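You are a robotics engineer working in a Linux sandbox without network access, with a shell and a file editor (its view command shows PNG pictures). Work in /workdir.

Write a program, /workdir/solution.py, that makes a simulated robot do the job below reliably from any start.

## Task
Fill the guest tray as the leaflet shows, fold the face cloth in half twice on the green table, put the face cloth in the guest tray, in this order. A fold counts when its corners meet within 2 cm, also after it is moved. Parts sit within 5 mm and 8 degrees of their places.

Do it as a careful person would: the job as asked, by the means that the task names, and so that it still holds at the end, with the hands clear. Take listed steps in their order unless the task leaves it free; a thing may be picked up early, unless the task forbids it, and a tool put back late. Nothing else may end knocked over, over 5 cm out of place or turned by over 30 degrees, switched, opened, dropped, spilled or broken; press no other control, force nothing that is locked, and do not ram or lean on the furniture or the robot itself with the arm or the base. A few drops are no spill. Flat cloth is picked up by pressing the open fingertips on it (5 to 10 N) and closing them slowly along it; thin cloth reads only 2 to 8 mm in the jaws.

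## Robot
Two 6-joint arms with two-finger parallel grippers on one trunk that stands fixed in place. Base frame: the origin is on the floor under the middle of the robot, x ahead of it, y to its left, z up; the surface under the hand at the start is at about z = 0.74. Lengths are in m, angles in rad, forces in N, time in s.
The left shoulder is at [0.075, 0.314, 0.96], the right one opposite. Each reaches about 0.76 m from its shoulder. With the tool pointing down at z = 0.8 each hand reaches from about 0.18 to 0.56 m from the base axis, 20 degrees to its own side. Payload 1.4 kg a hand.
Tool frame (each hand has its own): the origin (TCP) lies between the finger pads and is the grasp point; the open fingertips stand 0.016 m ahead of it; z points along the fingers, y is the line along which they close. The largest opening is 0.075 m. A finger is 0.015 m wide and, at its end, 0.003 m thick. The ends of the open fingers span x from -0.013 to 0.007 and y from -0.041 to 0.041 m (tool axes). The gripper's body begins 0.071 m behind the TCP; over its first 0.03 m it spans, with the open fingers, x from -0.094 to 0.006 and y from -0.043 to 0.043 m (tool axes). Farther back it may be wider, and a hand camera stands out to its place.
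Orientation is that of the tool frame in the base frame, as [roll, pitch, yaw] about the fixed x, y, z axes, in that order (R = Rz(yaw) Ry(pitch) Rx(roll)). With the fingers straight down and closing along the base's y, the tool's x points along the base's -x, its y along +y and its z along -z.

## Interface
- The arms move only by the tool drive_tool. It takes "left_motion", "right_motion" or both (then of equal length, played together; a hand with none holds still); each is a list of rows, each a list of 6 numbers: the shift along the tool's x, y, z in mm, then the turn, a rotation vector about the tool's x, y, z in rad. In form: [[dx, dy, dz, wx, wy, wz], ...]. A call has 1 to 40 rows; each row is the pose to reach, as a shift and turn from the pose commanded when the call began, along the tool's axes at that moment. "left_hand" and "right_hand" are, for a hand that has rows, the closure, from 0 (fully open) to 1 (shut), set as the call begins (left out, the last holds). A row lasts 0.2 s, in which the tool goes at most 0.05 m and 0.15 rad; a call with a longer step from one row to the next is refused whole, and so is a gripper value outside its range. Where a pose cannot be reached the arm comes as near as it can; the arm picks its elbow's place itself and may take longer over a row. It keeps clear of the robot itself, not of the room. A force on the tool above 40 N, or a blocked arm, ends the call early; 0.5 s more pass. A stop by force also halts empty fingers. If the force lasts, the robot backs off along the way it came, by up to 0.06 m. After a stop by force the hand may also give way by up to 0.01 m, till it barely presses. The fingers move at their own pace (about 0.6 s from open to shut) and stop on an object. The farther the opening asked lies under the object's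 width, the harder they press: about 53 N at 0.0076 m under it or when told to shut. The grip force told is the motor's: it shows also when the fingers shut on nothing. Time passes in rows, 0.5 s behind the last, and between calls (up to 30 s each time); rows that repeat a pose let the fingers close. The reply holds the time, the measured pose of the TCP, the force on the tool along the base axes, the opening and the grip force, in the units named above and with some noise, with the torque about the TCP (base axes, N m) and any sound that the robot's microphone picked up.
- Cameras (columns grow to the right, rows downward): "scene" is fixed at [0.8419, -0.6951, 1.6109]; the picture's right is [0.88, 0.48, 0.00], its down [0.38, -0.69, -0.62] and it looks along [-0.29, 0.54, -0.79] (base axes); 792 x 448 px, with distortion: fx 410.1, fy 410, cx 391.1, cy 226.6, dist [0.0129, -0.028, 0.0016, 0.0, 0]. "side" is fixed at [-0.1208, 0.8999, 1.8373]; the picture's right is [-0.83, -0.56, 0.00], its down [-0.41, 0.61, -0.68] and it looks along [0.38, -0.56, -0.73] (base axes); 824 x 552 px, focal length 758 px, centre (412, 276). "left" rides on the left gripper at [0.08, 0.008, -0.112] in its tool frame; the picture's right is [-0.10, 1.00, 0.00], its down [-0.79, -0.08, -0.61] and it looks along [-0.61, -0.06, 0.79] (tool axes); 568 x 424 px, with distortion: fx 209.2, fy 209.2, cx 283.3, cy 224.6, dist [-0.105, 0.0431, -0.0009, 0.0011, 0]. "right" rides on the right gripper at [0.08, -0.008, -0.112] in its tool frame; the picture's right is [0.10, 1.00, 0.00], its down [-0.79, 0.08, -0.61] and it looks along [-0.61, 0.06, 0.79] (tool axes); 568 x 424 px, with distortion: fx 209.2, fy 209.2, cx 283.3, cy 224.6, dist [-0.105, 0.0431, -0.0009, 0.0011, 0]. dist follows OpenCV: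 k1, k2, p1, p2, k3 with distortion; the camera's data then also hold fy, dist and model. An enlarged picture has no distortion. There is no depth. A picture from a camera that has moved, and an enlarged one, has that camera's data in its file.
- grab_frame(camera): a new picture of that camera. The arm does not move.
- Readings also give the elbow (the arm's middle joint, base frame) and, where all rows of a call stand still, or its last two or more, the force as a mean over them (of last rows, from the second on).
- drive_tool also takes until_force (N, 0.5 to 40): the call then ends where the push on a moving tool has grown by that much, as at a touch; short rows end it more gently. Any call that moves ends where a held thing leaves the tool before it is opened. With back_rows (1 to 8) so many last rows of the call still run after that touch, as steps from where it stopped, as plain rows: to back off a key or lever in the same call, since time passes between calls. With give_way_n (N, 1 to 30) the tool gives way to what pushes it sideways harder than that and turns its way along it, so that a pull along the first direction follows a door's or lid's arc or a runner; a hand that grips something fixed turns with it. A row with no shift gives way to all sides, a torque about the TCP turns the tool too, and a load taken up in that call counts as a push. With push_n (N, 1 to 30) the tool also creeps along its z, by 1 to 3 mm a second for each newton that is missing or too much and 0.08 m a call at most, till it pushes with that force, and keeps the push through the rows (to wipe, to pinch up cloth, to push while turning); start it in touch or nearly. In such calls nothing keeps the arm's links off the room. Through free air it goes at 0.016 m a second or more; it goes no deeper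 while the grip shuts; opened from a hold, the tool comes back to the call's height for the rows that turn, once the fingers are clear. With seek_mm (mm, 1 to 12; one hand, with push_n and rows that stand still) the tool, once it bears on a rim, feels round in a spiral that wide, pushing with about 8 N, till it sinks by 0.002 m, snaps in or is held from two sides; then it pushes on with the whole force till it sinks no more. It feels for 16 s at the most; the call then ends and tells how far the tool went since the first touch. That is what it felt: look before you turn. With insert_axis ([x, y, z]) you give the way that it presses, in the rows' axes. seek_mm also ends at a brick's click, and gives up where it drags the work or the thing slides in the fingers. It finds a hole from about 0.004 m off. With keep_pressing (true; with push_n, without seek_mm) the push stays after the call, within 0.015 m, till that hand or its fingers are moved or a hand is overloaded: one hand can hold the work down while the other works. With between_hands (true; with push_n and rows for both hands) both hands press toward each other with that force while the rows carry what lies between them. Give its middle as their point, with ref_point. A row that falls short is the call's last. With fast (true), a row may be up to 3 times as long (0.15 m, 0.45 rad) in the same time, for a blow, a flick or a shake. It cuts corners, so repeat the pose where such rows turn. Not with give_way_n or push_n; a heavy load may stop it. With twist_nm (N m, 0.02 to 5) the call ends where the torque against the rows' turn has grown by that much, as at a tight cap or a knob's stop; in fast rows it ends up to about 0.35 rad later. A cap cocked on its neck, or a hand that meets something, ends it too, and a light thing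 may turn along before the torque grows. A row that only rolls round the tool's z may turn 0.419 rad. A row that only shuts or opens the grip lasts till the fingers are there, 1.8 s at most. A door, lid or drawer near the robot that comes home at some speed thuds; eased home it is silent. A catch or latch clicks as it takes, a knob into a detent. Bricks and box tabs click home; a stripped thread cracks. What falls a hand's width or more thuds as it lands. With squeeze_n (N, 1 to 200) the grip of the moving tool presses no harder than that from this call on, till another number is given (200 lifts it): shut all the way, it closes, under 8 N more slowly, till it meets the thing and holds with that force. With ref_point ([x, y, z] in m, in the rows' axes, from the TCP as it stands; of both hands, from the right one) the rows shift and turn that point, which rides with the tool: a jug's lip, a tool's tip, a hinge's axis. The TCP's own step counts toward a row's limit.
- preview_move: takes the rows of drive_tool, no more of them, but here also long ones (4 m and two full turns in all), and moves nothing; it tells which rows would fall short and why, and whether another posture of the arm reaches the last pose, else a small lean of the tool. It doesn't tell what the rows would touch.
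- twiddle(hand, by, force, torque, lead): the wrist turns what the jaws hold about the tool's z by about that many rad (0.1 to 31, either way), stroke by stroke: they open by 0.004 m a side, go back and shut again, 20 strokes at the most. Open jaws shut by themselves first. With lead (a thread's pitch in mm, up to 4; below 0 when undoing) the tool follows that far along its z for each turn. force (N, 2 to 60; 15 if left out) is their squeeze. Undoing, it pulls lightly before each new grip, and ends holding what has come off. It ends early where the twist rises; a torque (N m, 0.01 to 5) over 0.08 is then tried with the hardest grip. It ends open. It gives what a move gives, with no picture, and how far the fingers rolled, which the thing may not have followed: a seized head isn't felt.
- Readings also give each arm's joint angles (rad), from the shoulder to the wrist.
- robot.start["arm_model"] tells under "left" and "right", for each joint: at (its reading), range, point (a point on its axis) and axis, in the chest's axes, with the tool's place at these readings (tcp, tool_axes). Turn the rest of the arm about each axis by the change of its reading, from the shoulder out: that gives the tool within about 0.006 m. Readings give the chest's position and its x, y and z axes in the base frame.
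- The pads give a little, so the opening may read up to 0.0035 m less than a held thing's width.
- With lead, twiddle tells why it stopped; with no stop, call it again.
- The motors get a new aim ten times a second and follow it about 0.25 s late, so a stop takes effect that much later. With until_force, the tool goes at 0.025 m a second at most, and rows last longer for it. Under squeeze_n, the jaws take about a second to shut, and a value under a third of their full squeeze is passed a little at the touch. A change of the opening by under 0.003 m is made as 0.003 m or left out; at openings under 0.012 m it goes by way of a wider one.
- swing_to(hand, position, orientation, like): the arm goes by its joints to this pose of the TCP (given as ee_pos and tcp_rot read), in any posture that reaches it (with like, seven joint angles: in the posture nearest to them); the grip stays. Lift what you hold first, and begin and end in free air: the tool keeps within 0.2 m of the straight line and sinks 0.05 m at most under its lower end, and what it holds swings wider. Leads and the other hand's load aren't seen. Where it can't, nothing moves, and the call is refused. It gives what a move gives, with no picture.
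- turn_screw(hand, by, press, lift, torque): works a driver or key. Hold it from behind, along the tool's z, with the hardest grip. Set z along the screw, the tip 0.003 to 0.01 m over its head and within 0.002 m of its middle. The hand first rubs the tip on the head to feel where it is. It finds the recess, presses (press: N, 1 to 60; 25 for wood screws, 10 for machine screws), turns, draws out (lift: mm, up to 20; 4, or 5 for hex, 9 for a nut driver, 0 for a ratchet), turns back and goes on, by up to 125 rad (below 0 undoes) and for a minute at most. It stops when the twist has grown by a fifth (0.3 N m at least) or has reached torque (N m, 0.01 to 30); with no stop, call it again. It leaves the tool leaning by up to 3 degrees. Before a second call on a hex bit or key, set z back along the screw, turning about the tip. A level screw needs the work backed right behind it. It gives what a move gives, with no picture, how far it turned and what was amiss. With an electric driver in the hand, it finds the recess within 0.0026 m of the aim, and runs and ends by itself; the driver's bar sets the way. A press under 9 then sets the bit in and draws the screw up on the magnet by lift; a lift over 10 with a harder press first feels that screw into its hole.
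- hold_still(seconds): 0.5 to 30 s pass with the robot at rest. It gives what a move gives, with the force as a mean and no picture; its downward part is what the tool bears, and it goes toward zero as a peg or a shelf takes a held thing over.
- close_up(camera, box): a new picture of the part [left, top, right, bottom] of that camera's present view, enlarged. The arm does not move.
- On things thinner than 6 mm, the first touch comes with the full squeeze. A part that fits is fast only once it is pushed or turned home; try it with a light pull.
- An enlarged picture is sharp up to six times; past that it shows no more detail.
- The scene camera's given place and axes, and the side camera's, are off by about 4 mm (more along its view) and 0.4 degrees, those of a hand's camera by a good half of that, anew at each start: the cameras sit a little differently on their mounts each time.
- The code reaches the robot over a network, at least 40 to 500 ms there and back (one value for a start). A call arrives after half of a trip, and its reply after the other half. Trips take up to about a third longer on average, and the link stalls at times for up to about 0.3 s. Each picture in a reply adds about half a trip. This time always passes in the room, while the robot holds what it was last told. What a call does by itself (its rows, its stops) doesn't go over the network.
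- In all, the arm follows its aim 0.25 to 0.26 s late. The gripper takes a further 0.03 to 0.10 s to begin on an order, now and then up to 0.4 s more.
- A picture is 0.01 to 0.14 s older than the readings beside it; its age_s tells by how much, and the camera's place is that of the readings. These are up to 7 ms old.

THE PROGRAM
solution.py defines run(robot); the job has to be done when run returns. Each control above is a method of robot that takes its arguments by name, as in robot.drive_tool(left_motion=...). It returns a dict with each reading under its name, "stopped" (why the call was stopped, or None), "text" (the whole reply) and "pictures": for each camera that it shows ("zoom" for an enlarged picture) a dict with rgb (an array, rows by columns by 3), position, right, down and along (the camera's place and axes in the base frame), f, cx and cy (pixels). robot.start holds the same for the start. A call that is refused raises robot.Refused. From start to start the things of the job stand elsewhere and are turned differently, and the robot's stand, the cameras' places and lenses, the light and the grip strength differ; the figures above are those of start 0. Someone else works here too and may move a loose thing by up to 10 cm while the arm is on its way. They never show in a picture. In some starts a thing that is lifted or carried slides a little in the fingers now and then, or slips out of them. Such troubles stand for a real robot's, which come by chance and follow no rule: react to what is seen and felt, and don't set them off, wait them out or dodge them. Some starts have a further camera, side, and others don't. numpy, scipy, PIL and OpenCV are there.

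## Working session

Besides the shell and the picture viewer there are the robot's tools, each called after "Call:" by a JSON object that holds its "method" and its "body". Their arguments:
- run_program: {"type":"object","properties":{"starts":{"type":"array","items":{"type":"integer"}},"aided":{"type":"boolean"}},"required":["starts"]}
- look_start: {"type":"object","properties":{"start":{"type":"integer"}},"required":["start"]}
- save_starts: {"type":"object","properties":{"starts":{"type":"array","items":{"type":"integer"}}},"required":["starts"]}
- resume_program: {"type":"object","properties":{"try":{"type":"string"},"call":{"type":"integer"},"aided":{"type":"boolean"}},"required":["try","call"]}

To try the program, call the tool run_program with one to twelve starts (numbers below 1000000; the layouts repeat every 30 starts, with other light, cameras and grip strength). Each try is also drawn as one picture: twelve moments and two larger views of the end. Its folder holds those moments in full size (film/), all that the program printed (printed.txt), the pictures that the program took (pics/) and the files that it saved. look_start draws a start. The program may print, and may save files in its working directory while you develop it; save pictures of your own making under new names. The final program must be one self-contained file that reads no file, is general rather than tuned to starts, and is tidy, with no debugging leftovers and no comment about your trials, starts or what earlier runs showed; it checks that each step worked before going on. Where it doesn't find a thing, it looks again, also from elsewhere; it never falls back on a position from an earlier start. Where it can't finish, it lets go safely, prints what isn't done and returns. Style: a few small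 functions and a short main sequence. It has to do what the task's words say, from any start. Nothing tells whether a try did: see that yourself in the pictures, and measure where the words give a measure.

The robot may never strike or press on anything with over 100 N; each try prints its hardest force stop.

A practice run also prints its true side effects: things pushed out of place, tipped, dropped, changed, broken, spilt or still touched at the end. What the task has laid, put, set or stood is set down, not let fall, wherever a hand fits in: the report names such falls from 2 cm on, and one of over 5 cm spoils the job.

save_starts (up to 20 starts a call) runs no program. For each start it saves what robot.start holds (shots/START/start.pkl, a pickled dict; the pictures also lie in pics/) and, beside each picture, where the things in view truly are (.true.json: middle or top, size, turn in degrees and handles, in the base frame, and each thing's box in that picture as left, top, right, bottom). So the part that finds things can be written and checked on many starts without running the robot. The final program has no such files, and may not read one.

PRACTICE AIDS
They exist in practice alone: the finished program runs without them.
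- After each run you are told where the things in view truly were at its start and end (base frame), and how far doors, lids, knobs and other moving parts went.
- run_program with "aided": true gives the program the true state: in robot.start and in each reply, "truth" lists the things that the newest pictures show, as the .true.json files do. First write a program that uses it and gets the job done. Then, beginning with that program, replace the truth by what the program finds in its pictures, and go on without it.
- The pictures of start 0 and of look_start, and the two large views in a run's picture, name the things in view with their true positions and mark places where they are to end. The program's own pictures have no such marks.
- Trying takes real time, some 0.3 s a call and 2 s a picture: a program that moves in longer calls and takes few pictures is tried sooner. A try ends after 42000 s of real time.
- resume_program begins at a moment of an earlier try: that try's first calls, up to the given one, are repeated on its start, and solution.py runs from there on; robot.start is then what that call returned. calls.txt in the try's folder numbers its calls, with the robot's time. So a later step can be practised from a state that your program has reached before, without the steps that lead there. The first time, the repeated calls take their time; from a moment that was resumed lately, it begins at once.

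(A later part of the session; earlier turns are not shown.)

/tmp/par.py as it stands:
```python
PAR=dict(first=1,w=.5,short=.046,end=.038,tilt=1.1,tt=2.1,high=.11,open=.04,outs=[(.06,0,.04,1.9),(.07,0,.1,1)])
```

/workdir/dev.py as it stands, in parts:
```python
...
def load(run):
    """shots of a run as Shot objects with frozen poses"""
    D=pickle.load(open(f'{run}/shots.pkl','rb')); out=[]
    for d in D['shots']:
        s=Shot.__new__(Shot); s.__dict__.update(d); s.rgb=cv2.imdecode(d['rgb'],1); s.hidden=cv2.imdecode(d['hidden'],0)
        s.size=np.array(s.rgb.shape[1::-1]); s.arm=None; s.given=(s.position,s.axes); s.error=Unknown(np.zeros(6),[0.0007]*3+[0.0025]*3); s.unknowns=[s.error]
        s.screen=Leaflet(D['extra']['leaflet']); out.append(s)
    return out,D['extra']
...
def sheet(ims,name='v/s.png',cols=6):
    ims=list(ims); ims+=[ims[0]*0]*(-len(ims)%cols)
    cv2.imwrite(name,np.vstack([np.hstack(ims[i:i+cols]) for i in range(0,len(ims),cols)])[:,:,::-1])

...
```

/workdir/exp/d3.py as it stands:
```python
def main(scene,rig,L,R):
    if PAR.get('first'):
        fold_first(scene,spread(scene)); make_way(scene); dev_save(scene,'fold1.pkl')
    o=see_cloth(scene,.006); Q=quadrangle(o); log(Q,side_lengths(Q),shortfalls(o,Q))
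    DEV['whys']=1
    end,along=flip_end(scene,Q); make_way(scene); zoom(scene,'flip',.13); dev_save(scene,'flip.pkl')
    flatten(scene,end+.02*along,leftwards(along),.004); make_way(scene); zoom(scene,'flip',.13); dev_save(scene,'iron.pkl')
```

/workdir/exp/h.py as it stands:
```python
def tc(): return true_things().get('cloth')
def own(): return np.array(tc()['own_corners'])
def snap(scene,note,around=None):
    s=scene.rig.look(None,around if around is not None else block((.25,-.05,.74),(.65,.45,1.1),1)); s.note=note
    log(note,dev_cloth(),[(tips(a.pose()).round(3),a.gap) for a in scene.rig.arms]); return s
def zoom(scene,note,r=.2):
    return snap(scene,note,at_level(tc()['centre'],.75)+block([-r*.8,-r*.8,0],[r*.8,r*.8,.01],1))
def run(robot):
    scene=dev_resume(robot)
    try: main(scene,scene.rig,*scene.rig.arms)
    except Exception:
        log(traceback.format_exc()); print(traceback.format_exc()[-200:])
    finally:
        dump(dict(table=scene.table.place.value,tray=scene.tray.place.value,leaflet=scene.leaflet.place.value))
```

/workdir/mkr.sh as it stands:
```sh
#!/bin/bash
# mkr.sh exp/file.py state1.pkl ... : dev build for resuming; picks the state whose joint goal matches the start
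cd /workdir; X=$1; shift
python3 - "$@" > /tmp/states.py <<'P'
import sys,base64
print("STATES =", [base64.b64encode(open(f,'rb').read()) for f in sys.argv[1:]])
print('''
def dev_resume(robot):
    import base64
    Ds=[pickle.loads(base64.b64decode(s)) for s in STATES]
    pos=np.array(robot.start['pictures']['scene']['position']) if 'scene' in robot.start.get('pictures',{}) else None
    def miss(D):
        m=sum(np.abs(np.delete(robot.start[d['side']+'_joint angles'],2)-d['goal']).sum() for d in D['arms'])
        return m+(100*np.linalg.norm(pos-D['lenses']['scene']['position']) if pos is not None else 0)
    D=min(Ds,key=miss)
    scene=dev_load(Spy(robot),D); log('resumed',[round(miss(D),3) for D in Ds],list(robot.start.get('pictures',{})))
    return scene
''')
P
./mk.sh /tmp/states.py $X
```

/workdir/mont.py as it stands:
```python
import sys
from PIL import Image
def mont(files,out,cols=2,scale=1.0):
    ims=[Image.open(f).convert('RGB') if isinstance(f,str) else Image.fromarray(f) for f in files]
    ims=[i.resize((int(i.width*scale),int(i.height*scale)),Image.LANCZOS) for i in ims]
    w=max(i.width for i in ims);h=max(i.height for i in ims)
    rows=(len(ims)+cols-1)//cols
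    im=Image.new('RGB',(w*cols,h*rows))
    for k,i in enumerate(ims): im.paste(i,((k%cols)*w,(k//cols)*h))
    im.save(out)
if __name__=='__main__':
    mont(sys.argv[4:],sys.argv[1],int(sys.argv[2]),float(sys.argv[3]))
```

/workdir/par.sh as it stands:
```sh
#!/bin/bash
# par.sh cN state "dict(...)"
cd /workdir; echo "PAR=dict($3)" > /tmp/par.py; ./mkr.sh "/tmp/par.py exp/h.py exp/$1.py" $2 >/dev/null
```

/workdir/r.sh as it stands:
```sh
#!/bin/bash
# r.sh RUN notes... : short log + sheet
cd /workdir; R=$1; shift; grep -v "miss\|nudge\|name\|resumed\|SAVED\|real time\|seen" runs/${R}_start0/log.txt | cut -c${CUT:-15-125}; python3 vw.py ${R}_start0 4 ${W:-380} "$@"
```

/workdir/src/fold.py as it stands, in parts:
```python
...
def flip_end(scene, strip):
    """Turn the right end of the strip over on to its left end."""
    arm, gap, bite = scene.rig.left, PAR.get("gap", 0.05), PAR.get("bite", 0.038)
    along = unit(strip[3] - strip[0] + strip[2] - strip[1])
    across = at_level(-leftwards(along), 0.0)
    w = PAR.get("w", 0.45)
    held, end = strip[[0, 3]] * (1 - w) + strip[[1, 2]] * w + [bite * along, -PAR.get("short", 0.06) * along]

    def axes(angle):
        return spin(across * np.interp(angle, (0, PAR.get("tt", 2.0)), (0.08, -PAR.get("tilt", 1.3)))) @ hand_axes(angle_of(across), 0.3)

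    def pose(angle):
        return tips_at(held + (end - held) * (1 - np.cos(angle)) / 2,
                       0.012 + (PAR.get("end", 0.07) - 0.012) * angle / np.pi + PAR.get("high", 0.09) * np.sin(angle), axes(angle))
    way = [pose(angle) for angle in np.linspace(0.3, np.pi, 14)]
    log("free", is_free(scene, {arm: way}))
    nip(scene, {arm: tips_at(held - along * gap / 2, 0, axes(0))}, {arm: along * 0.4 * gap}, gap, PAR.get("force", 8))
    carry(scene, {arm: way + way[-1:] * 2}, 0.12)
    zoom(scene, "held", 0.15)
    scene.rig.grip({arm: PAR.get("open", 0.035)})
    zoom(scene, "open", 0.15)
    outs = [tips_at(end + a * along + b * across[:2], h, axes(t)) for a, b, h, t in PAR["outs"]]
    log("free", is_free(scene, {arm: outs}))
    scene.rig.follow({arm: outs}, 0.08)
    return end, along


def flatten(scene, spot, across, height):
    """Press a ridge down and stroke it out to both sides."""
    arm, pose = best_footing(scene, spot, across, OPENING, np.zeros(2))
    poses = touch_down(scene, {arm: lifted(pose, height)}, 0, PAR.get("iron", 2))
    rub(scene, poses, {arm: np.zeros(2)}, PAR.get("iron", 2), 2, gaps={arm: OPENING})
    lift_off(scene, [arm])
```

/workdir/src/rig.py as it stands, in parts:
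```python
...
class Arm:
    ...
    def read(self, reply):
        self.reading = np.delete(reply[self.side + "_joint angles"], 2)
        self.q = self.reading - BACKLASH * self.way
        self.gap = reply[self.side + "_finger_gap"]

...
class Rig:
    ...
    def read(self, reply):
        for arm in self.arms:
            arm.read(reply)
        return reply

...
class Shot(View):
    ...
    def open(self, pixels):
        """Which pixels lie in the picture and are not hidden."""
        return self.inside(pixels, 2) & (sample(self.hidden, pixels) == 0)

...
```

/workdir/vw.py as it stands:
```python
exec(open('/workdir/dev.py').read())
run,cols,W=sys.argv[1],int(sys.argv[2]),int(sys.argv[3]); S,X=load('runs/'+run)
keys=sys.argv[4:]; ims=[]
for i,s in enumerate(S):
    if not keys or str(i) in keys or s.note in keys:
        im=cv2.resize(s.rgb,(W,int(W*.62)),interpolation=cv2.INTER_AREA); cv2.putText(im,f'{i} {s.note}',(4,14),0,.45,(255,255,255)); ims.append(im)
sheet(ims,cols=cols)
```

Call:
{"method": "resume_program", "body": {"try": "037_start0", "call": 260, "aided": true}}

```text
start 0: the program ran to its end; ended at 607 s after 53 calls; force stops 0; side effects: none; picture: runs/045_start0/film.png
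truly, at the start (base frame, m): guest tray middle [0.494, -0.181, 0.753], turned 104.0 degrees; round soap dish middle [0.315, 0.438, 0.751], turned 122.0 degrees; round honey soap middle [0.547, 0.342, 0.754], turned -68.0 degrees; hand salve pot middle [0.645, 0.225, 0.761], turned -125.0 degrees; votive candle middle [0.38, 0.326, 0.765], turned -129.0 degrees; lip balm tube middle [0.373, 0.241, 0.773], turned -109.0 degrees; face cloth middle [0.483, 0.064, 0.763], its own corners [[0.505, 0.058, 0.743], [0.509, -0.043, 0.747], [0.458, 0.081, 0.798], [0.541, 0.178, 0.743]], 24% lying open; green table top [0.61, 0.05, 0.74], turned -90.0 degrees; guest tray top [0.545, -0.169, 0.746], turned 104.0 degrees
truly, at the end (base frame, m): guest tray middle [0.494, -0.181, 0.753], turned 104.0 degrees; round soap dish middle [0.412, -0.264, 0.757], turned -18.0 degrees; round honey soap middle [0.413, -0.264, 0.766], turned -157.0 degrees; hand salve pot middle [0.368, -0.19, 0.767], turned -153.0 degrees; votive candle middle [0.397, -0.129, 0.771], turned 158.0 degrees; lip balm tube middle [0.425, -0.19, 0.779], turned 177.0 degrees; face cloth middle [0.366, 0.24, 0.753], its own corners [[0.287, 0.31, 0.744], [0.319, 0.311, 0.761], [0.322, 0.324, 0.755], [0.303, 0.319, 0.747]], 28% lying open; green table top [0.61, 0.05, 0.74], turned -90.0 degrees; guest tray top [0.545, -0.169, 0.746], turned 104.0 degrees
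```

```bash
cd /workdir && CUT=15-200 ./r.sh 045 held open flip; cat src/rig.py
```

```text
 open 0.9441 [0.2928, 0.2954, 0.2887, 0.2896] [0.0072, 0.0033, 0.0042, 0.0012]
 laying [[0.2721, 0.2992], [0.2839, 0.0098]] [-0.04, 0.32] span 0.2557 0 [[left, 0.2346, [0.0088, -0.0081]], [right, 0.2341, [0.0081, 0.0088]]]
 pressed [[[278.763, 293.0756, 0.7806], [-8.9831, 0.2809, 1.5598], [-1.7, 1.4, 13.0]], [[290.0198, 16.4372, 2.1895], [-2.6653, -3.0359, 0.8858], [0.4, 0.2, 7.9]]]
 shut [[3.1, [-8.2752, 1.1097, 1.8545]], [2.5, [-2.8999, -2.7431, 0.9202]]]
 corner [0.3032, 0.3049] [0.2852, 0.3179] 0.9879 [[[290, 316, 4], [281, 19, 3], [339, 28, 59], [343, 287, 54]], 0.54]
 corner [0.3032, 0.0049] [0.2762, 0.0169] 0.9876 [[[290, 316, 4], [281, 19, 3], [339, 28, 59], [343, 287, 54]], 0.54]
 set down [[-1.8499, -0.6993, 11.2635], [-0.1432, 0.7445, 11.4303]]
 [[0.2723, 0.0252], [0.4182, 0.0129], [0.436, 0.3099], [0.2918, 0.3255]] [0.1464, 0.2975, 0.1451, 0.3008] [0.0101, 0.0071, 0.002, 0.0172]
 free True
 pressed [[[346.0909, 32.0488, 1.0308], [-9.8216, 3.1496, 0.562], [2.2, 0.4, 14.2]]]
 shut [[18.6, [-8.0349, -3.9253, 2.9874]]]
 held [[[290, 312, 4], [338, 274, 66], [329, 323, 19], [307, 320, 9]], 0.27] [[[0.361, 0.273, 0.774], 0.0047], [[0.259, -0.367, 1.05], 0.0]]
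 open [[[290, 312, 4], [320, 310, 34], [329, 324, 14], [307, 319, 7]], 0.27] [[[0.361, 0.274, 0.773], 0.0397], [[0.259, -0.367, 1.05], 0.0]]
 free True
] flip [[[290, 312, 4], [321, 310, 35], [329, 324, 14], [307, 319, 7]], 0.27] [[[0.267, 0.359, 1.043], 0.0397], [[0.26, -0.367, 1.05], 0.0]]
] pressed [[[362.3109, 291.7333, 8.2286], [-3.6364, 1.213, 2.2136], [-0.5, 1.3, 8.2]]]
] STOPPED None [left hand out of reach, approached as far as the arm can: row 1 (row 1: the arm can't take that pose from this posture; short by 0.0 m and 0.052 rad)]
] flip [[[287, 310, 4], [319, 311, 21], [322, 324, 15], [303, 319, 7]], 0.28] [[[0.264, 0.359, 1.045], 0.075], [[0.26, -0.367, 1.05], 0.0]]


# ----------------------------------------------------------------- the robot

OPENING = 0.075
TIP = 0.016
BACKLASH = np.array([2.5, 0.5, 0.3, 0.5, 2.0, 1.2]) / 1000


class Trouble(Exception):
    """A step did not work."""


class Unknown:
    """Numbers that are fitted to pictures, with a Gaussian prior."""

    def __init__(self, value, spread):
        self.value = np.array(value, float)
        self.prior = self.value.copy()
        self.spread = np.broadcast_to(spread, self.value.shape)


def spin(vector):
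    return cv2.Rodrigues(np.array(vector, float))[0]


def ring(radius, count=48):
    angles = np.arange(count) * 2 * np.pi / count
    return radius * np.c_[np.cos(angles), np.sin(angles)]


def block(low, high, step=0.015):
    """Points that fill a box."""
    spans = [np.linspace(a, b, int(np.ceil(abs(b - a) / step)) + 1) for a, b in zip(low, high)]
    return np.stack(np.meshgrid(*spans, indexing="ij"), -1).reshape(-1, len(spans))


def rod(a, b, radius):
    """Points on a cylinder from a to b."""
    across = np.linalg.svd(np.subtract(b, a)[None])[2][1:]
    return (np.linspace(a, b, 5)[:, None] + ring(radius, 8) @ across).reshape(-1, 3)


def plate(*sections):
    """Points on a finger from its sections (z, least x, inner y, outer y)."""
    cuts = np.concatenate([np.linspace(a, b, 4) for a, b in zip(sections, sections[1:])])
    return np.concatenate([block((x, inner, z), (0.006, outer, z)) for z, x, inner, outer in cuts])


FINGER = [plate((TIP, -0.005, 0, 0.003), (-0.012, -0.031, 0.001, 0.007)),
          plate((-0.012, -0.031, 0.001, 0.007), (-0.037, -0.054, 0.002, 0.016)),
          plate((-0.037, -0.054, 0.002, 0.016), (-0.053, -0.096, 0.004, 0.022), (-0.085, -0.096, 0.005, 0.029))]
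HAND = [block((-0.096, -0.046, -0.102), (0.006, 0.046, -0.066), 0.025),
        rod((-0.044, 0, -0.1), (-0.044, 0, -0.17), 0.032),
        block((-0.02, -0.014, -0.13), (0.08, 0.014, -0.118), 0.03),
        block((-0.012, -0.018, -0.012), (0.012, 0.018, 0.012)) @ turn(1, 0.66) + [0.0875, 0, -0.123]]


def hand_solids(position, axes, gap):
    """The fingers, the gripper's body and, last, its camera, as convex clouds of points."""
    fingers = [(piece + [0, gap / 2, 0]) * [1, s, 1] for piece in FINGER for s in (1, -1)]
    return [points @ axes.T + position for points in fingers + HAND]


class Arm:
    """An arm's readings, its command, and the calibration that gives its true pose."""

    def __init__(self, side, start):
        self.side = side
        self.base = np.array([BASE_X, SIDES[side] * BASE_Y, SHOULDER_Z])
        self.limits = np.delete(start["arm_model"][side]["range"], 2, 0) + [0.03, -0.03]
        self.limits[2, 0] = FOREARM_BEND + 0.12
        self.offsets = Unknown([0, 0.012, 0, 0, 0, 0], [0.015, 0.015, 0.015, 0.07, 0.03, 0.05])
        self.stand = Unknown([0, 0, 0, 0, -0.015], [0.015, 0.005, 0.005, 0.01, 0.01])
        self.mount = Unknown(np.zeros(6), [0.003] * 3 + [0.004] * 3)
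        self.way, self.trim = np.ones(6), np.zeros(6)
        self.read(start)
        self.goal = self.q.copy()
        self.sent = self.parked = self.parked_bulk = self.load = self.hold = None

    def read(self, reply):
        self.reading = np.delete(reply[self.side + "_joint angles"], 2)
        self.q = self.reading - BACKLASH * self.way
        self.gap = reply[self.side + "_finger_gap"]

    def bend(self, q):
        """How far the joints truly are from their readings."""
        pitch = q[1] + q[2] + q[3]
        return self.offsets.value + [0, 0, 0, 0.012 * np.sin(pitch), 0.0075 * (q[4] - np.pi / 2) * np.cos(pitch), 0]

    def pose(self, q=None):
        """True TCP position and tool axes."""
        q = self.q if q is None else q
        position, axes = forward(self.side, q + self.bend(q))
        tilt = spin([*self.stand.value[3:], 0])
        return tilt @ (position - self.base) + self.base + self.stand.value[:3], tilt @ axes

    def aim(self):
        return self.pose(self.goal)

    def solve(self, position, axes, margin=0.0):
        """Joint readings that put the tool truly at the pose, or None."""
        tilt = spin([*self.stand.value[3:], 0])
        q = inverse(self.side, (position - self.base - self.stand.value[:3]) @ tilt + self.base, tilt.T @ axes)
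        if q is not None:
            q = q - self.bend(q - self.bend(q))
            if np.all(q > self.limits[:, 0] + margin) and np.all(q < self.limits[:, 1] - margin):
                return q
        return None

    def bearing(self, point):
        return np.arctan2(point[1] - self.base[1], point[0] - self.base[0])

    def distance(self, point):
        return np.hypot(point[1] - self.base[1], point[0] - self.base[0])

    def solids(self, q=None, gap=None):
        """The links and the hand as convex clouds of points."""
        q = self.q if q is None else q
        out = turn(2, -SIDES[self.side] * q[0])[:, 0]
        pitches = np.cumsum(q[1:4]) - [0, FOREARM_BEND, 0]
        links = np.outer(np.sin(pitches), out) + np.outer(np.cos(pitches), UP)
        shoulder = self.base + SHOULDER_OUT * out
        elbow, wrist, knuckle = shoulder + np.cumsum(links * [[UPPER_ARM], [FOREARM], [WRIST]], 0)
        over, ahead = (np.sin(a) * UP - np.cos(a) * out for a in pitches[1:])
        return [rod(shoulder - 0.05 * links[0], elbow + 0.05 * links[0], 0.05),
                rod(elbow + 0.03 * over - 0.04 * links[1], wrist + 0.035 * links[1], 0.055),
                rod(knuckle - 0.04 * ahead, knuckle + 0.1 * ahead, 0.043),
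                *hand_solids(*self.pose(q), self.gap if gap is None else gap)]

    def bulk(self, q):
        return cKDTree(np.concatenate(self.solids(q)))

    def lead(self):
        """What the command must be ahead of the goal for the joints to overcome their friction."""
        reach = self.distance(forward(self.side, self.goal)[0])
        up = np.array([5.5, 7 + 32 * reach, 15, 14.5, 13.5, 13]) / 1000
        down = np.array([5.5, max(75 * reach - 4.5, 12), 21, 15.5, 14, 13]) / 1000
        return np.where(self.way > 0, up, -down) + self.way * BACKLASH + self.trim

    def command(self, goal):
        """Take the next goal; the joint command that brings the arm there."""
        step = goal - self.goal
        back = step * self.way < -0.0005
        self.way[back] *= -1
        self.trim[back] = 0
        self.goal = goal.copy()
        return goal + self.lead()

    def nudge(self, step):
        """Aim the resting joints a small step on, with the lead that they were found to need."""
        back, on = step * self.way < 0, step * self.way > 0
        self.trim += self.goal - self.q
        self.trim[on] = (np.maximum(self.trim * self.way, -0.003) * self.way)[on]
        self.way[back] *= -1
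        self.trim[back] = -0.002 * self.way[back]
        self.goal = self.q + step


class Rig:
    """Moves the arms along joint paths, and takes pictures."""

    def __init__(self, robot):
        self.robot = robot
        self.arms = self.left, self.right = [Arm(side, robot.start) for side in SIDES]
        self.scene_error = Unknown(np.zeros(6), [0.004, 0.004, 0.008] + [0.007] * 3)
        self.tints, self.screen = {}, None
        self.lenses = {camera: View(robot.start["pictures"][camera]) for camera in ("scene", *SIDES)}
        for arm in self.arms:
            position, axes = forward(arm.side, np.delete(robot.start["arm_model"][arm.side]["at"], 2))
            lens = self.lenses[arm.side]
            arm.eye = (lens.position - position) @ axes, axes.T @ lens.axes
            self.take_over(arm)

    def read(self, reply):
        for arm in self.arms:
            arm.read(reply)
        return reply

    def take_over(self, arm):
        """Command the pose where the arm is, so that the commanded pose is known."""
        arm.sent = forward(arm.side, arm.reading)
        try:
            self.read(self.robot.swing_to(hand=arm.side, position=arm.sent[0].tolist(),
                                          orientation=Rotation.from_matrix(arm.sent[1]).as_euler("xyz").tolist(),
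                                          like=np.insert(arm.reading, 2, 0).tolist()))
        except self.robot.Refused as why:
            log("take_over refused", why)
        arm.goal, arm.trim = arm.q.copy(), np.zeros(6)

    def play(self, paths, gaps=None, squeeze=None):
        """Run equally long joint paths, and set the finger gaps as they begin."""
        poses = {arm: [arm.sent] + [forward(arm.side, arm.command(q)) for q in path] for arm, path in paths.items()}
        poses = spaced(poses, 0.048, 0.145)
        for first in range(0, len(next(iter(poses.values()))), 40):
            call = {arm.side + "_hand": float(np.clip(1 - gap / OPENING, 0, 1)) for arm, gap in (gaps or {}).items()}
            call.update({"squeeze_n": squeeze} if squeeze else {})
            for arm in paths:
                origin, axes = arm.sent
                batch = poses[arm][first:first + 40]
                call[arm.side + "_motion"] = [
                    np.r_[(p - origin) @ axes * 1000, Rotation.from_matrix(axes.T @ r).as_rotvec()].tolist()
                    for p, r in batch]
                arm.sent = batch[-1]
            reply = self.read(self.robot.drive_tool(**call))
            if reply["stopped"] or "short" in reply["text"]:
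                log("STOPPED", reply["stopped"], [t for t in reply["text"].split("\n") if "short" in t])
                miss = max(np.linalg.norm(arm.pose()[0] - arm.aim()[0]) for arm in paths)
                for arm in paths:
                    self.take_over(arm)
                if reply["stopped"] or miss > 0.02:
                    raise Trouble("the move was cut short")
                return

    def follow(self, waypoints, speed=0.15, **grip):
        """Move tools in straight lines through equally many true poses."""
        poses = spaced({arm: [arm.aim(), *way] for arm, way in waypoints.items()}, speed / 5, min(speed, 0.11))
        paths = {arm: [arm.solve(*pose) for pose in way] for arm, way in poses.items()}
        if any(q is None for path in paths.values() for q in path):
            raise Trouble("a pose is out of reach")
        self.play(paths, **grip)

    def swing(self, goals, **grip):
        """Move arms evenly by their joints."""
        count = 1 + int(max(np.abs(q - arm.goal).max() for arm, q in goals.items()) / 0.1)
        self.play({arm: np.linspace(arm.goal, q, count + 1)[1:] for arm, q in goals.items()}, **grip)

    def grip(self, gaps, squeeze=None, rows=3):
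        self.play({arm: [arm.goal] * rows for arm in gaps}, gaps, squeeze)

    def rest(self, seconds=0.5):
        self.read(self.robot.hold_still(seconds=seconds))

    def settle(self, arm, position, within, joints=range(5), weights=(1, 1, 1), rounds=3):
        """Work off what friction has left between the TCP and a position, with as few joints as will do."""
        for _ in range(rounds):
            miss = (position - arm.pose()[0]) * weights
            log("miss", miss * 1000)
            if np.linalg.norm(miss) < within:
                break
            levers = jacobian(arm.side, arm.q)[:3] * np.c_[list(weights)]
            options = []
            for chosen in map(list, itertools.chain(*[itertools.combinations(joints, count) for count in (1, 2, 3)])):
                step = np.zeros(6)
                step[chosen] = np.clip(np.linalg.lstsq(levers[:, chosen], miss, rcond=0.05)[0], -0.04, 0.04)
                cost = np.sum((miss - levers @ step) ** 2) + np.sum((0.002 * levers[:, chosen]) ** 2) + 0.03 ** 2 * step @ step
                options.append((cost, step))
            step = min(options, key=lambda option: option[0])[1]
            before, way = arm.q.copy(), arm.way.copy()
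            arm.nudge(step)
            self.play({arm: [arm.goal] * 3})
            log("nudge", (step * 1000).round(1), ((arm.q - before) * 1000).round(1), way * arm.way, (arm.trim * arm.way * 1000).round(1))

    def other(self, arm):
        return self.left if arm is self.right else self.right

    def clearance(self, arm, points, neighbour=None):
        """Distance from points of one arm to the trunk, its own base and the other arm, parked unless given."""
        return np.minimum.reduce([box_distance(points, *TRUNK[0][[0, -1]]) - 0.012,
                                  box_distance(points - arm.base, (0, 0, -0.1), (0, 0, 0)) - 0.085,
                                  (neighbour or self.other(arm).parked_bulk).query(points, distance_upper_bound=0.07)[0] - 0.025])

    def look(self, arm=None, around=None):
        """A picture from a hand's camera or the scene camera, enlarged to show the given points."""
        camera = arm.side if arm else "scene"
        lens = self.lenses[camera]
        box = None
        if around is not None:
            pixels = lens.project(around, eye_pose(arm, arm.q) if arm else None)
            middle, half = (pixels.max(0) + pixels.min(0)) / 2, np.ptp(pixels, axis=0) / 2
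            half = lens.size * max(*(half / lens.size), 1 / 12)
            if half[0] < 0.45 * lens.size[0]:
                middle = np.clip(middle, half, lens.size - half)
                box = np.r_[middle - half, middle + half].round().astype(int).tolist()
        if box:
            picture = self.robot.close_up(camera=camera, box=box)["pictures"]["zoom"]
        else:
            picture = self.robot.grab_frame(camera=camera)["pictures"][camera]
        return Shot(picture, self, arm)


def spaced(poses, step, angle):
    """Poses after the first, with more in between, so that no tool goes farther than step or turns more than angle."""
    result = {arm: [] for arm in poses}
    for i in range(len(next(iter(poses.values()))) - 1):
        legs = {arm: (way[i + 1][0] - way[i][0], Rotation.from_matrix(way[i + 1][1] @ way[i][1].T).as_rotvec())
                for arm, way in poses.items()}
        count = 1 + int(max(max(np.linalg.norm(d) / step, np.linalg.norm(w) / angle) for d, w in legs.values()))
        for arm, (d, w) in legs.items():
            position, axes = poses[arm][i]
            result[arm] += [(position + d * t, spin(w * t) @ axes) for t in np.arange(1, count + 1) / count]
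    return result


def nudged(position, axes, error):
    return position + axes @ error[:3], axes @ spin(error[3:])


def eye_pose(arm, q):
    position, axes = arm.pose(q)
    return nudged(position + axes @ arm.eye[0], axes @ arm.eye[1], arm.mount.value)


TRUNK = [block((-0.08, -0.42, 0.81), (0.13, 0.42, 0.88), 0.08), rod((0, 0, 0.88), (0, 0, 1.7), 0.04)]


class Shot(View):
    """A picture whose camera pose follows the calibration, with what the robot hides marked."""

    def __init__(self, picture, rig, arm):
        super().__init__(picture)
        self.arm, self.q = arm, arm.q.copy() if arm else None
        self.given, self.screen = (self.position, self.axes), rig.screen
        self.error = Unknown(np.zeros(6), [0.0007] * 3 + [0.0025] * 3) if arm else rig.scene_error
        self.unknowns = [self.error] + ([arm.offsets, arm.stand, arm.mount] if arm else [])
        self.position, self.axes = self.pose()
        self.smooth = cv2.GaussianBlur(self.rgb.astype(np.float32), (0, 0), 0.8)
        self.hidden = np.zeros(self.rgb.shape[:2], np.uint8)
        for solid in TRUNK + [s for other in rig.arms for s in (other.solids()[3:-2] if other is arm else other.solids())]:
            self.hide(solid)
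        self.tint = rig.tints[arm] = table_tint(self, rig.tints.get(arm))
        keep(self)

    def pose(self):
        return nudged(*(eye_pose(self.arm, self.q) if self.arm else self.given), self.error.value)

    def hide(self, solid, margin=0.001):
        solid = solid[(solid - self.position) @ self.axes[:, 2] > 0.02]
        if len(solid) > 2:
            hull = cv2.convexHull(np.clip(self.project(solid), -2e4, 2e4).astype(np.int32))
            cv2.fillConvexPoly(self.hidden, hull, 255)
            cv2.polylines(self.hidden, [hull], True, 255, int(3 + 2 * margin * self.scale(solid).mean()))

    def open(self, pixels):
        """Which pixels lie in the picture and are not hidden."""
        return self.inside(pixels, 2) & (sample(self.hidden, pixels) == 0)

    def sees(self, points):
        """Which points are hidden neither by the robot nor by the leaflet."""
        ways = self.position - points
        ways = ways * np.minimum(1, 0.27 / np.maximum(ways[..., 2:], 1e-3))
        blocked = [self.screen.clearance(points + share * ways) < 0.01 for share in np.linspace(0.05, 1, 12)]
        return self.open(self.project(points)) & ~np.any(blocked, 0)

    def colours(self, pixels=None):
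        """Colours relative to the table's."""
        return chroma(self.smooth if pixels is None else sample(self.smooth, pixels)) - self.tint

    def painted(self, paint):
        """How well each pixel suits a colour."""
        return paint(self.colours()).astype(np.float32)
```

View /workdir/v/s.png

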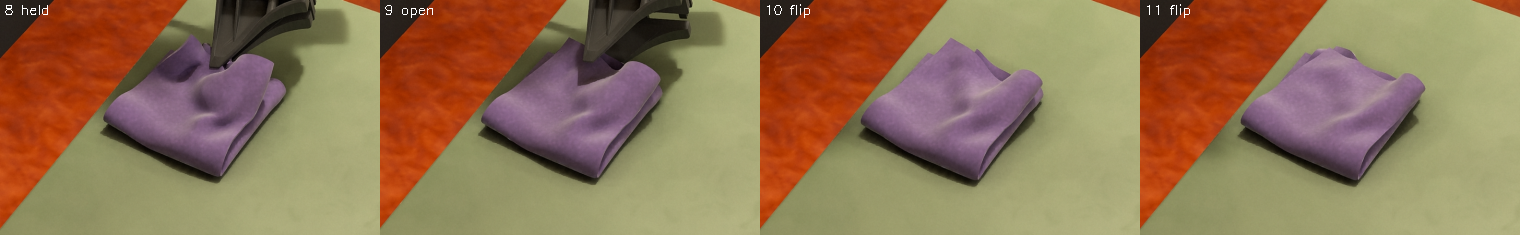

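```bash
cd /workdir && python3 vw.py 045_start0 2 790 held open flip; cat vw.py; cat src/devhead.py | head -90
```

```text
exec(open('/workdir/dev.py').read())
run,cols,W=sys.argv[1],int(sys.argv[2]),int(sys.argv[3]); S,X=load('runs/'+run)
keys=sys.argv[4:]; ims=[]
for i,s in enumerate(S):
    if not keys or str(i) in keys or s.note in keys:
        im=cv2.resize(s.rgb,(W,int(W*.62)),interpolation=cv2.INTER_AREA); cv2.putText(im,f'{i} {s.note}',(4,14),0,.45,(255,255,255)); ims.append(im)
sheet(ims,cols=cols)
import pickle, time, os, traceback
DEV = dict(shots=[], t0=time.time(), calls=0, t=0, truth=None, file=None)
def fmt(a):
    if isinstance(a, (np.ndarray, np.floating, float)): return str(np.round(np.asarray(a, float), 4).tolist())
    if isinstance(a, (list, tuple)): return '[' + ', '.join(map(fmt, a)) + ']'
    return str(a)
def log(*a):
    s = ' '.join(map(fmt, a))
    if DEV['file']: print(f"[c{DEV['calls']} t{DEV['t']:.0f} p{len(DEV['shots'])-1}]", s, file=DEV['file'], flush=True)
    elif DEV.get('say'): print(s)
def keep(shot):
    if DEV['file']: shot.truth = DEV['truth']; shot.call = DEV['calls']; DEV['shots'].append(shot)
class Spy:
    def __init__(s, robot):
        s.r = robot; s.start = robot.start; s.Refused = robot.Refused; DEV['truth'] = robot.start.get('truth'); DEV['file'] = open('log.txt', 'w')
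    def __getattr__(s, name):
        def call(**k):
            DEV['calls'] += 1
            o = getattr(s.r, name)(**k)
            DEV['t'] = o.get('t', DEV['t']); DEV['truth'] = o.get('truth', DEV['truth']); DEV['last'] = o
            for line in o['text'].split('\n'):
                if not line.startswith(('left', 'right', 'chest', 't:', 'taken')) and 'times' not in line: log('  >>', line)
            return o
        return call
def true_things():
    T = {}
    for t in DEV['truth'] or []:
        n = t['name'].split()[-1]
        if 'centre' in t and 'cheese' not in t['name']: T[{'tube': 'balm'}.get(n, n)] = t
    return T
def dump(extra=None):
    S = [dict(rgb=cv2.imencode('.png', s.rgb)[1], position=s.position, axes=s.axes, focal=s.focal, centre=s.centre, dist=s.dist, tint=s.tint,
              hidden=cv2.imencode('.png', s.hidden)[1], cam=s.arm.side if s.arm else 'scene', q=s.q, truth=s.truth, call=s.call, note=getattr(s, 'note', None),
              hands=getattr(s, 'hands', None)) for s in DEV['shots']]
    pickle.dump(dict(shots=S, extra=extra), open('shots.pkl', 'wb'))
    log('real time', round(time.time() - DEV['t0']), 'cpu', round(time.process_time()))

def dev_pose(t):
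    return np.array(t['centre']), t['tilt']
def dev_true(part):
    t = true_things().get(part.name)
    return t and [((np.array(t['centre']) - part.world([0, 0, max(t['size'][2], part.height) / 2 if part.name == 'candle' else part.height / 2])) * 1000).round(1), t['tilt']]
def dev_offset(scene, part):
    T = true_things(); t, y = T.get(part.name), T.get('tray')
    if not t or not y: return None
    seat = np.array(y['centre']) + turn(2, scene.tray.place.value[2]) @ [*Tray.pockets[part.name if part.name != 'soap' else 'dish'][:2], 0]
    return [((np.array(t['centre']) - seat)[:2] * 1000).round(1), 'foot', round((t['foot_top_z'][0] - .74) * 1000), 'tilt', t['tilt']]

def dev_save(scene, name='state.pkl'):
    rig = scene.rig
    D = dict(table=scene.table.place.value, tray=scene.tray.place.value, leaflet=scene.leaflet.place.value, scene_error=rig.scene_error.value,
             tints={(k.side if k else 'scene'): v for k, v in rig.tints.items()}, lenses={k: {a: b for a, b in v.__dict__.items() if a != 'rgb'} for k, v in rig.lenses.items()},
             parts=[(p.frame and p.pose(), p.stowed) for p in scene.parts], calls=DEV['calls'],
             arms=[dict(offsets=a.offsets.value, stand=a.stand.value, mount=a.mount.value, **{k: getattr(a, k) for k in ('way', 'trim', 'goal', 'sent', 'parked', 'eye', 'limits', 'base', 'side')}) for a in rig.arms])
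    pickle.dump(D, open(name, 'wb')); log('SAVED', name, DEV['calls'])
def dev_load(robot, D):
    rig = Rig.__new__(Rig); rig.robot = robot; rig.arms = []
    for d in D['arms']:
        a = Arm.__new__(Arm); a.__dict__.update(d); a.load = a.hold = None
        for k in ('offsets', 'stand', 'mount'): setattr(a, k, Unknown(d[k], 0.001))
        a.read(robot.start); a.parked_bulk = a.bulk(a.parked); rig.arms.append(a)
    rig.left, rig.right = rig.arms; rig.scene_error = Unknown(D['scene_error'], 0.001)
    rig.tints = {getattr(rig, k, None): v for k, v in D['tints'].items()}; rig.lenses = {}
    for k, v in D['lenses'].items(): rig.lenses[k] = View.__new__(View); rig.lenses[k].__dict__.update(v)
    scene = Scene(rig, Table(D['table']), Tray(D['tray']), Leaflet(D['leaflet'])); rig.screen = scene.leaflet
    for p, (pose, stowed) in zip(scene.parts, D['parts']):
        p.stowed = stowed
        if pose: p.put(*pose)
    DEV['calls'] = D['calls']; DEV['scene'] = scene
    return scene
def dev_cloth():
    c = true_things().get('cloth')
    return c and [(np.array(c['own_corners']) * 1000 - [0, 0, 740]).round().astype(int).tolist(), c['lies_open']]
def dev_outline(outline, note):
    if DEV['file']:
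        DEV['shots'][-1].note = note; DEV['shots'][-1].hands = DEV['outline'] = dict(outline=outline, marks=[]); log(note, dev_cloth())
def dev_mark(points):
    if DEV['file']: DEV['outline']['marks'] = np.array(points)
def dev_note(note):
    if DEV['file']: DEV['shots'][-1].note = note
def dev_why(*a):
    DEV['why'] = fmt(a)
    if DEV.get('whys'): log('why', *a)
```

View /workdir/v/s.png

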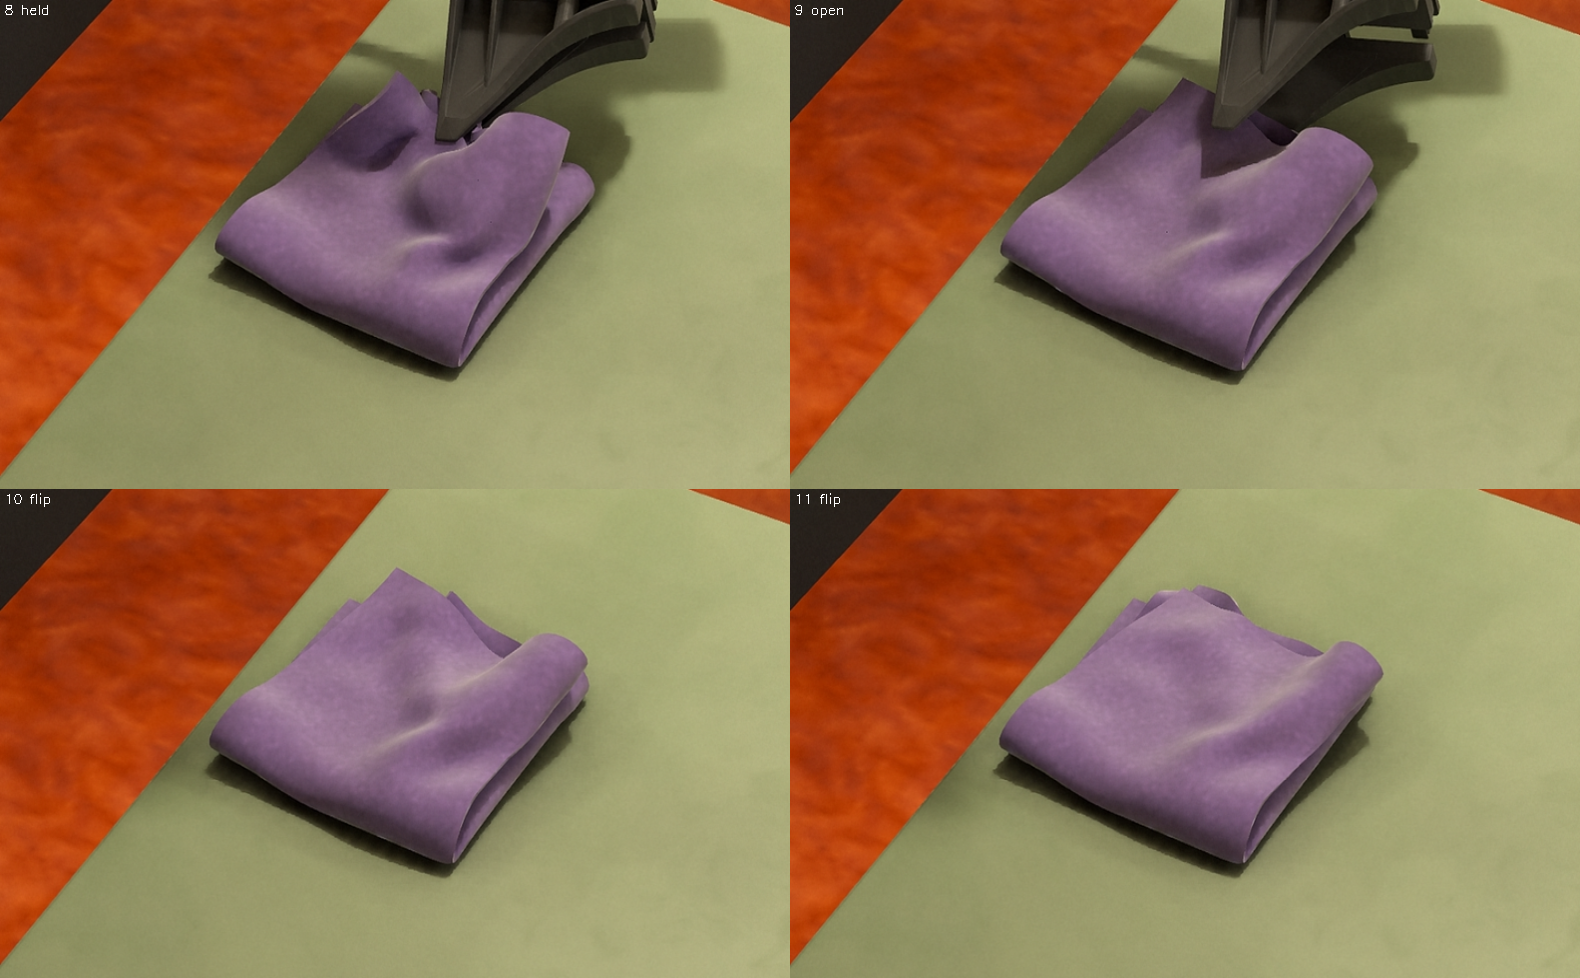

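```bash
cd /workdir; grep -h "SAVED" runs/045_start0/log.txt; for r in 042 043; do grep -v "miss\|nudge\|name\|resumed\|SAVED\|real time\|seen\|free" runs/${r}_start0/log.txt | cut -c15-140; done; cat > vw2.py <<'E'
exec(open('/workdir/dev.py').read())
cols,W=int(sys.argv[1]),int(sys.argv[2]); keys=sys.argv[3].split(','); ims=[]
for run in sys.argv[4:]:
    S,X=load('runs/'+(run if '_' in run else run+'_start0'))
    for i,s in enumerate(S):
        if str(i) in keys or s.note in keys:
            im=cv2.resize(s.rgb,(W,int(W*.62)),interpolation=cv2.INTER_AREA); cv2.putText(im,f'{run} {i} {s.note}',(4,14),0,.45,(255,255,255)); ims.append(im)
sheet(ims,cols=cols)
E
python3 vw2.py 4 390 1,2,3,4 042 043
```

```text
[c283 t552 p4] SAVED fold1.pkl 283
[c304 t587 p10] SAVED flip.pkl 304
[c313 t607 p11] SAVED iron.pkl 313
 [[0.2773, 0.0206], [0.4224, 0.0113], [0.4314, 0.31], [0.2884, 0.3122]] [0.1454, 0.2988, 0.1431, 0.2919] [0.0097, 0.0032, 0.00
 STOPPED None [left hand out of reach, approached as far as the arm can: row 2 (row 2: the arm would meet the robot's body; sh
 pressed [[[316.8922, 31.0716, 1.3085], [-6.3628, 4.7766, 2.7743], [-0.2, -1.2, 5.6]]]
 shut [[11.5, [-6.3213, 0.0834, 2.9544]]]
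 held [[[288, 308, 4], [312, 253, 44], [308, 288, 41], [295, 307, 10]], 0.27] [[[0.329, 0.264, 0.772], 0.0087], [[0.259, -0.36
 open [[[288, 308, 4], [309, 260, 51], [308, 286, 46], [295, 307, 10]], 0.27] [[[0.329, 0.264, 0.772], 0.0217], [[0.259, -0.36
 flip [[[288, 308, 3], [381, 313, 28], [398, 321, 13], [295, 307, 10]], 0.32] [[[0.264, 0.359, 1.043], 0.0217], [[0.259, -0.36
 [[0.2773, 0.0209], [0.4226, 0.011], [0.4316, 0.3099], [0.2884, 0.3125]] [0.1457, 0.2991, 0.1432, 0.2918] [0.0098, 0.0026, 0.0
 pressed [[[350.3713, 28.9431, 1.635], [-4.0628, -1.087, 0.7782], [1.6, -1.3, 10.3]]]
 shut [[11.8, [-3.202, -4.1341, 2.2447]]]
 held [[[289, 309, 3], [334, 278, 61], [318, 350, 40], [295, 308, 9]], 0.26] [[[0.362, 0.313, 0.772], 0.0047], [[0.26, -0.367,
 open [[[289, 308, 3], [303, 356, 14], [323, 369, 3], [295, 308, 9]], 0.28] [[[0.363, 0.314, 0.772], 0.0347], [[0.26, -0.367, 
 flip [[[288, 308, 3], [299, 354, 8], [316, 369, 3], [294, 307, 9]], 0.3] [[[0.266, 0.359, 1.043], 0.0347], [[0.26, -0.367, 1.
 pressed [[[360.6864, 331.2005, 3.2974], [-5.2108, -0.5332, 1.5803], [-0.4, 0.4, 8.8]]]
 flip [[[297, 313, 3], [312, 358, 8], [327, 371, 3], [302, 312, 9]], 0.3] [[[0.266, 0.358, 1.044], 0.075], [[0.26, -0.367, 1.0
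```

View /workdir/v/s.png

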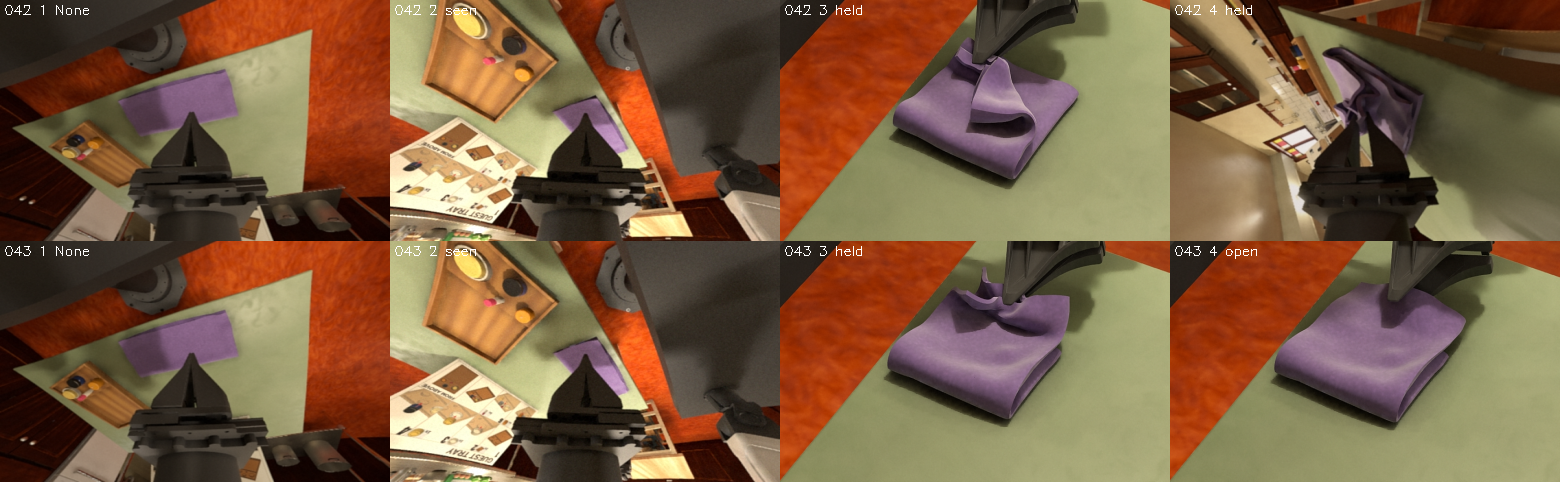

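```bash
cd /workdir && python3 - <<'E'
s=open('src/fold.py').read()
s=s.replace('''-PAR.get("short", 0.06) * along]''','''-PAR.get("short", 0.06) * along - PAR.get("out", 0) * across[:2]]''')
open('src/fold.py','w').write(s)
s=open('exp/d3.py').read()
s=s.replace("    flatten(scene","    if PAR.get('flatten'): flatten(scene")
open('exp/d3.py','w').write(s)
E
./par.sh d3 runs/045_start0/fold1.pkl "w=.5,short=.046,out=.012,end=.038,tilt=1.1,tt=2.3,high=.08,open=.04,outs=[(.06,0,.04,2.1),(.07,0,.1,1)]"
```

```text
(no output)
```

Call:
{"method": "resume_program", "body": {"try": "045_start0", "call": 283, "aided": true}}

```text
start 0: the program ran to its end; ended at 587 s after 20 calls; force stops 0; side effects: none; picture: runs/046_start0/film.png
truly, at the start (base frame, m): guest tray middle [0.494, -0.181, 0.753], turned 104.0 degrees; round soap dish middle [0.315, 0.438, 0.751], turned 122.0 degrees; round honey soap middle [0.547, 0.342, 0.754], turned -68.0 degrees; hand salve pot middle [0.645, 0.225, 0.761], turned -125.0 degrees; votive candle middle [0.38, 0.326, 0.765], turned -129.0 degrees; lip balm tube middle [0.373, 0.241, 0.773], turned -109.0 degrees; face cloth middle [0.483, 0.064, 0.763], its own corners [[0.505, 0.058, 0.743], [0.509, -0.043, 0.747], [0.458, 0.081, 0.798], [0.541, 0.178, 0.743]], 24% lying open; green table top [0.61, 0.05, 0.74], turned -90.0 degrees; guest tray top [0.545, -0.169, 0.746], turned 104.0 degrees
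truly, at the end (base frame, m): guest tray middle [0.494, -0.181, 0.753], turned 104.0 degrees; round soap dish middle [0.412, -0.264, 0.757], turned -18.0 degrees; round honey soap middle [0.413, -0.264, 0.766], turned -157.0 degrees; hand salve pot middle [0.368, -0.19, 0.767], turned -153.0 degrees; votive candle middle [0.397, -0.129, 0.771], turned 158.0 degrees; lip balm tube middle [0.425, -0.19, 0.779], turned 177.0 degrees; face cloth middle [0.362, 0.235, 0.754], its own corners [[0.291, 0.311, 0.743], [0.313, 0.302, 0.763], [0.301, 0.308, 0.757], [0.308, 0.319, 0.745]], 27% lying open; green table top [0.61, 0.05, 0.74], turned -90.0 degrees; guest tray top [0.545, -0.169, 0.746], turned 104.0 degrees
```

```bash
cd /workdir && CUT=15-150 W=520 ./r.sh 046 held open flip
```

```text
 [[0.2725, 0.0252], [0.4177, 0.0131], [0.4363, 0.31], [0.2918, 0.3254]] [0.1458, 0.2975, 0.1453, 0.3008] [0.0098, 0.0066, 0.0021, 0.018]
 free True
 pressed [[[345.9124, 32.1213, 1.4506], [-6.518, 0.598, 1.0213], [0.3, -0.3, 13.0]]]
 shut [[15.2, [-5.3985, -4.6255, 2.3586]]]
 held [[[291, 311, 4], [314, 287, 49], [301, 307, 19], [308, 319, 7]], 0.27] [[[0.35, 0.274, 0.775], 0.0047], [[0.259, -0.367, 1.05], 0.
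 open [[[291, 311, 3], [312, 301, 21], [301, 308, 16], [308, 319, 6]], 0.27] [[[0.35, 0.275, 0.775], 0.0394], [[0.259, -0.367, 1.05], 0.
 free True
 flip [[[291, 311, 3], [313, 302, 23], [301, 308, 17], [308, 319, 5]], 0.27] [[[0.267, 0.359, 1.043], 0.0394], [[0.26, -0.367, 1.05], 0.
```

View /workdir/v/s.png

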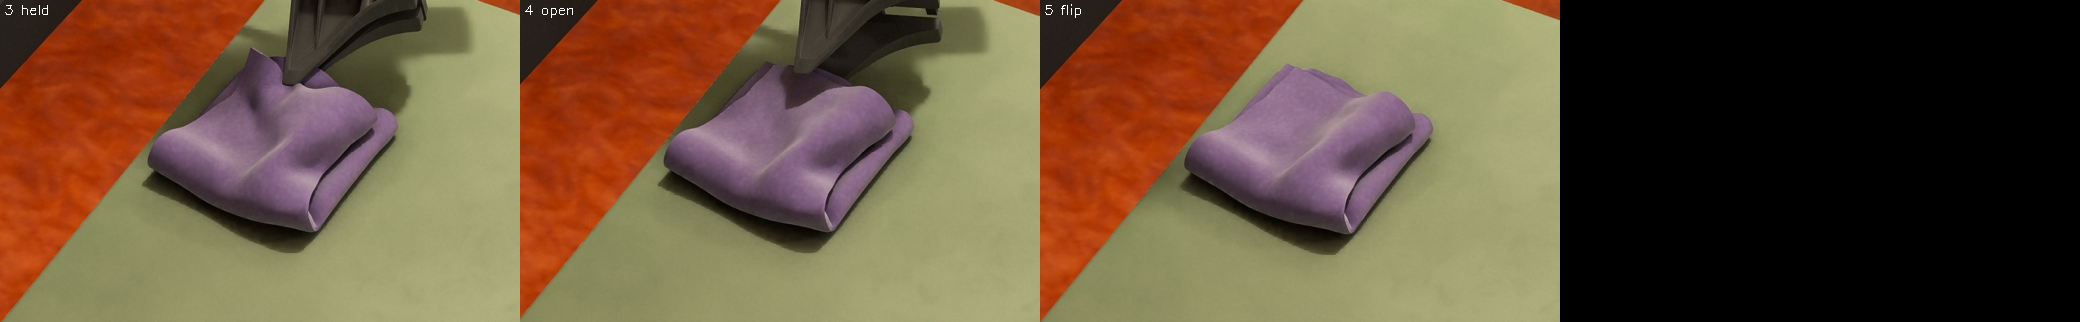

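```bash
cd /workdir && sed -i 's/_start0 4 \${W/_start0 ${C:-3} ${W/' r.sh; ./par.sh d3 runs/045_start0/fold1.pkl "w=.5,short=.044,out=.012,end=.033,tilt=.6,tt=2.0,high=.09,open=.04,outs=[(.07,0,.033,2.0),(.08,0,.1,1)]"
```

```text
(no output)
```

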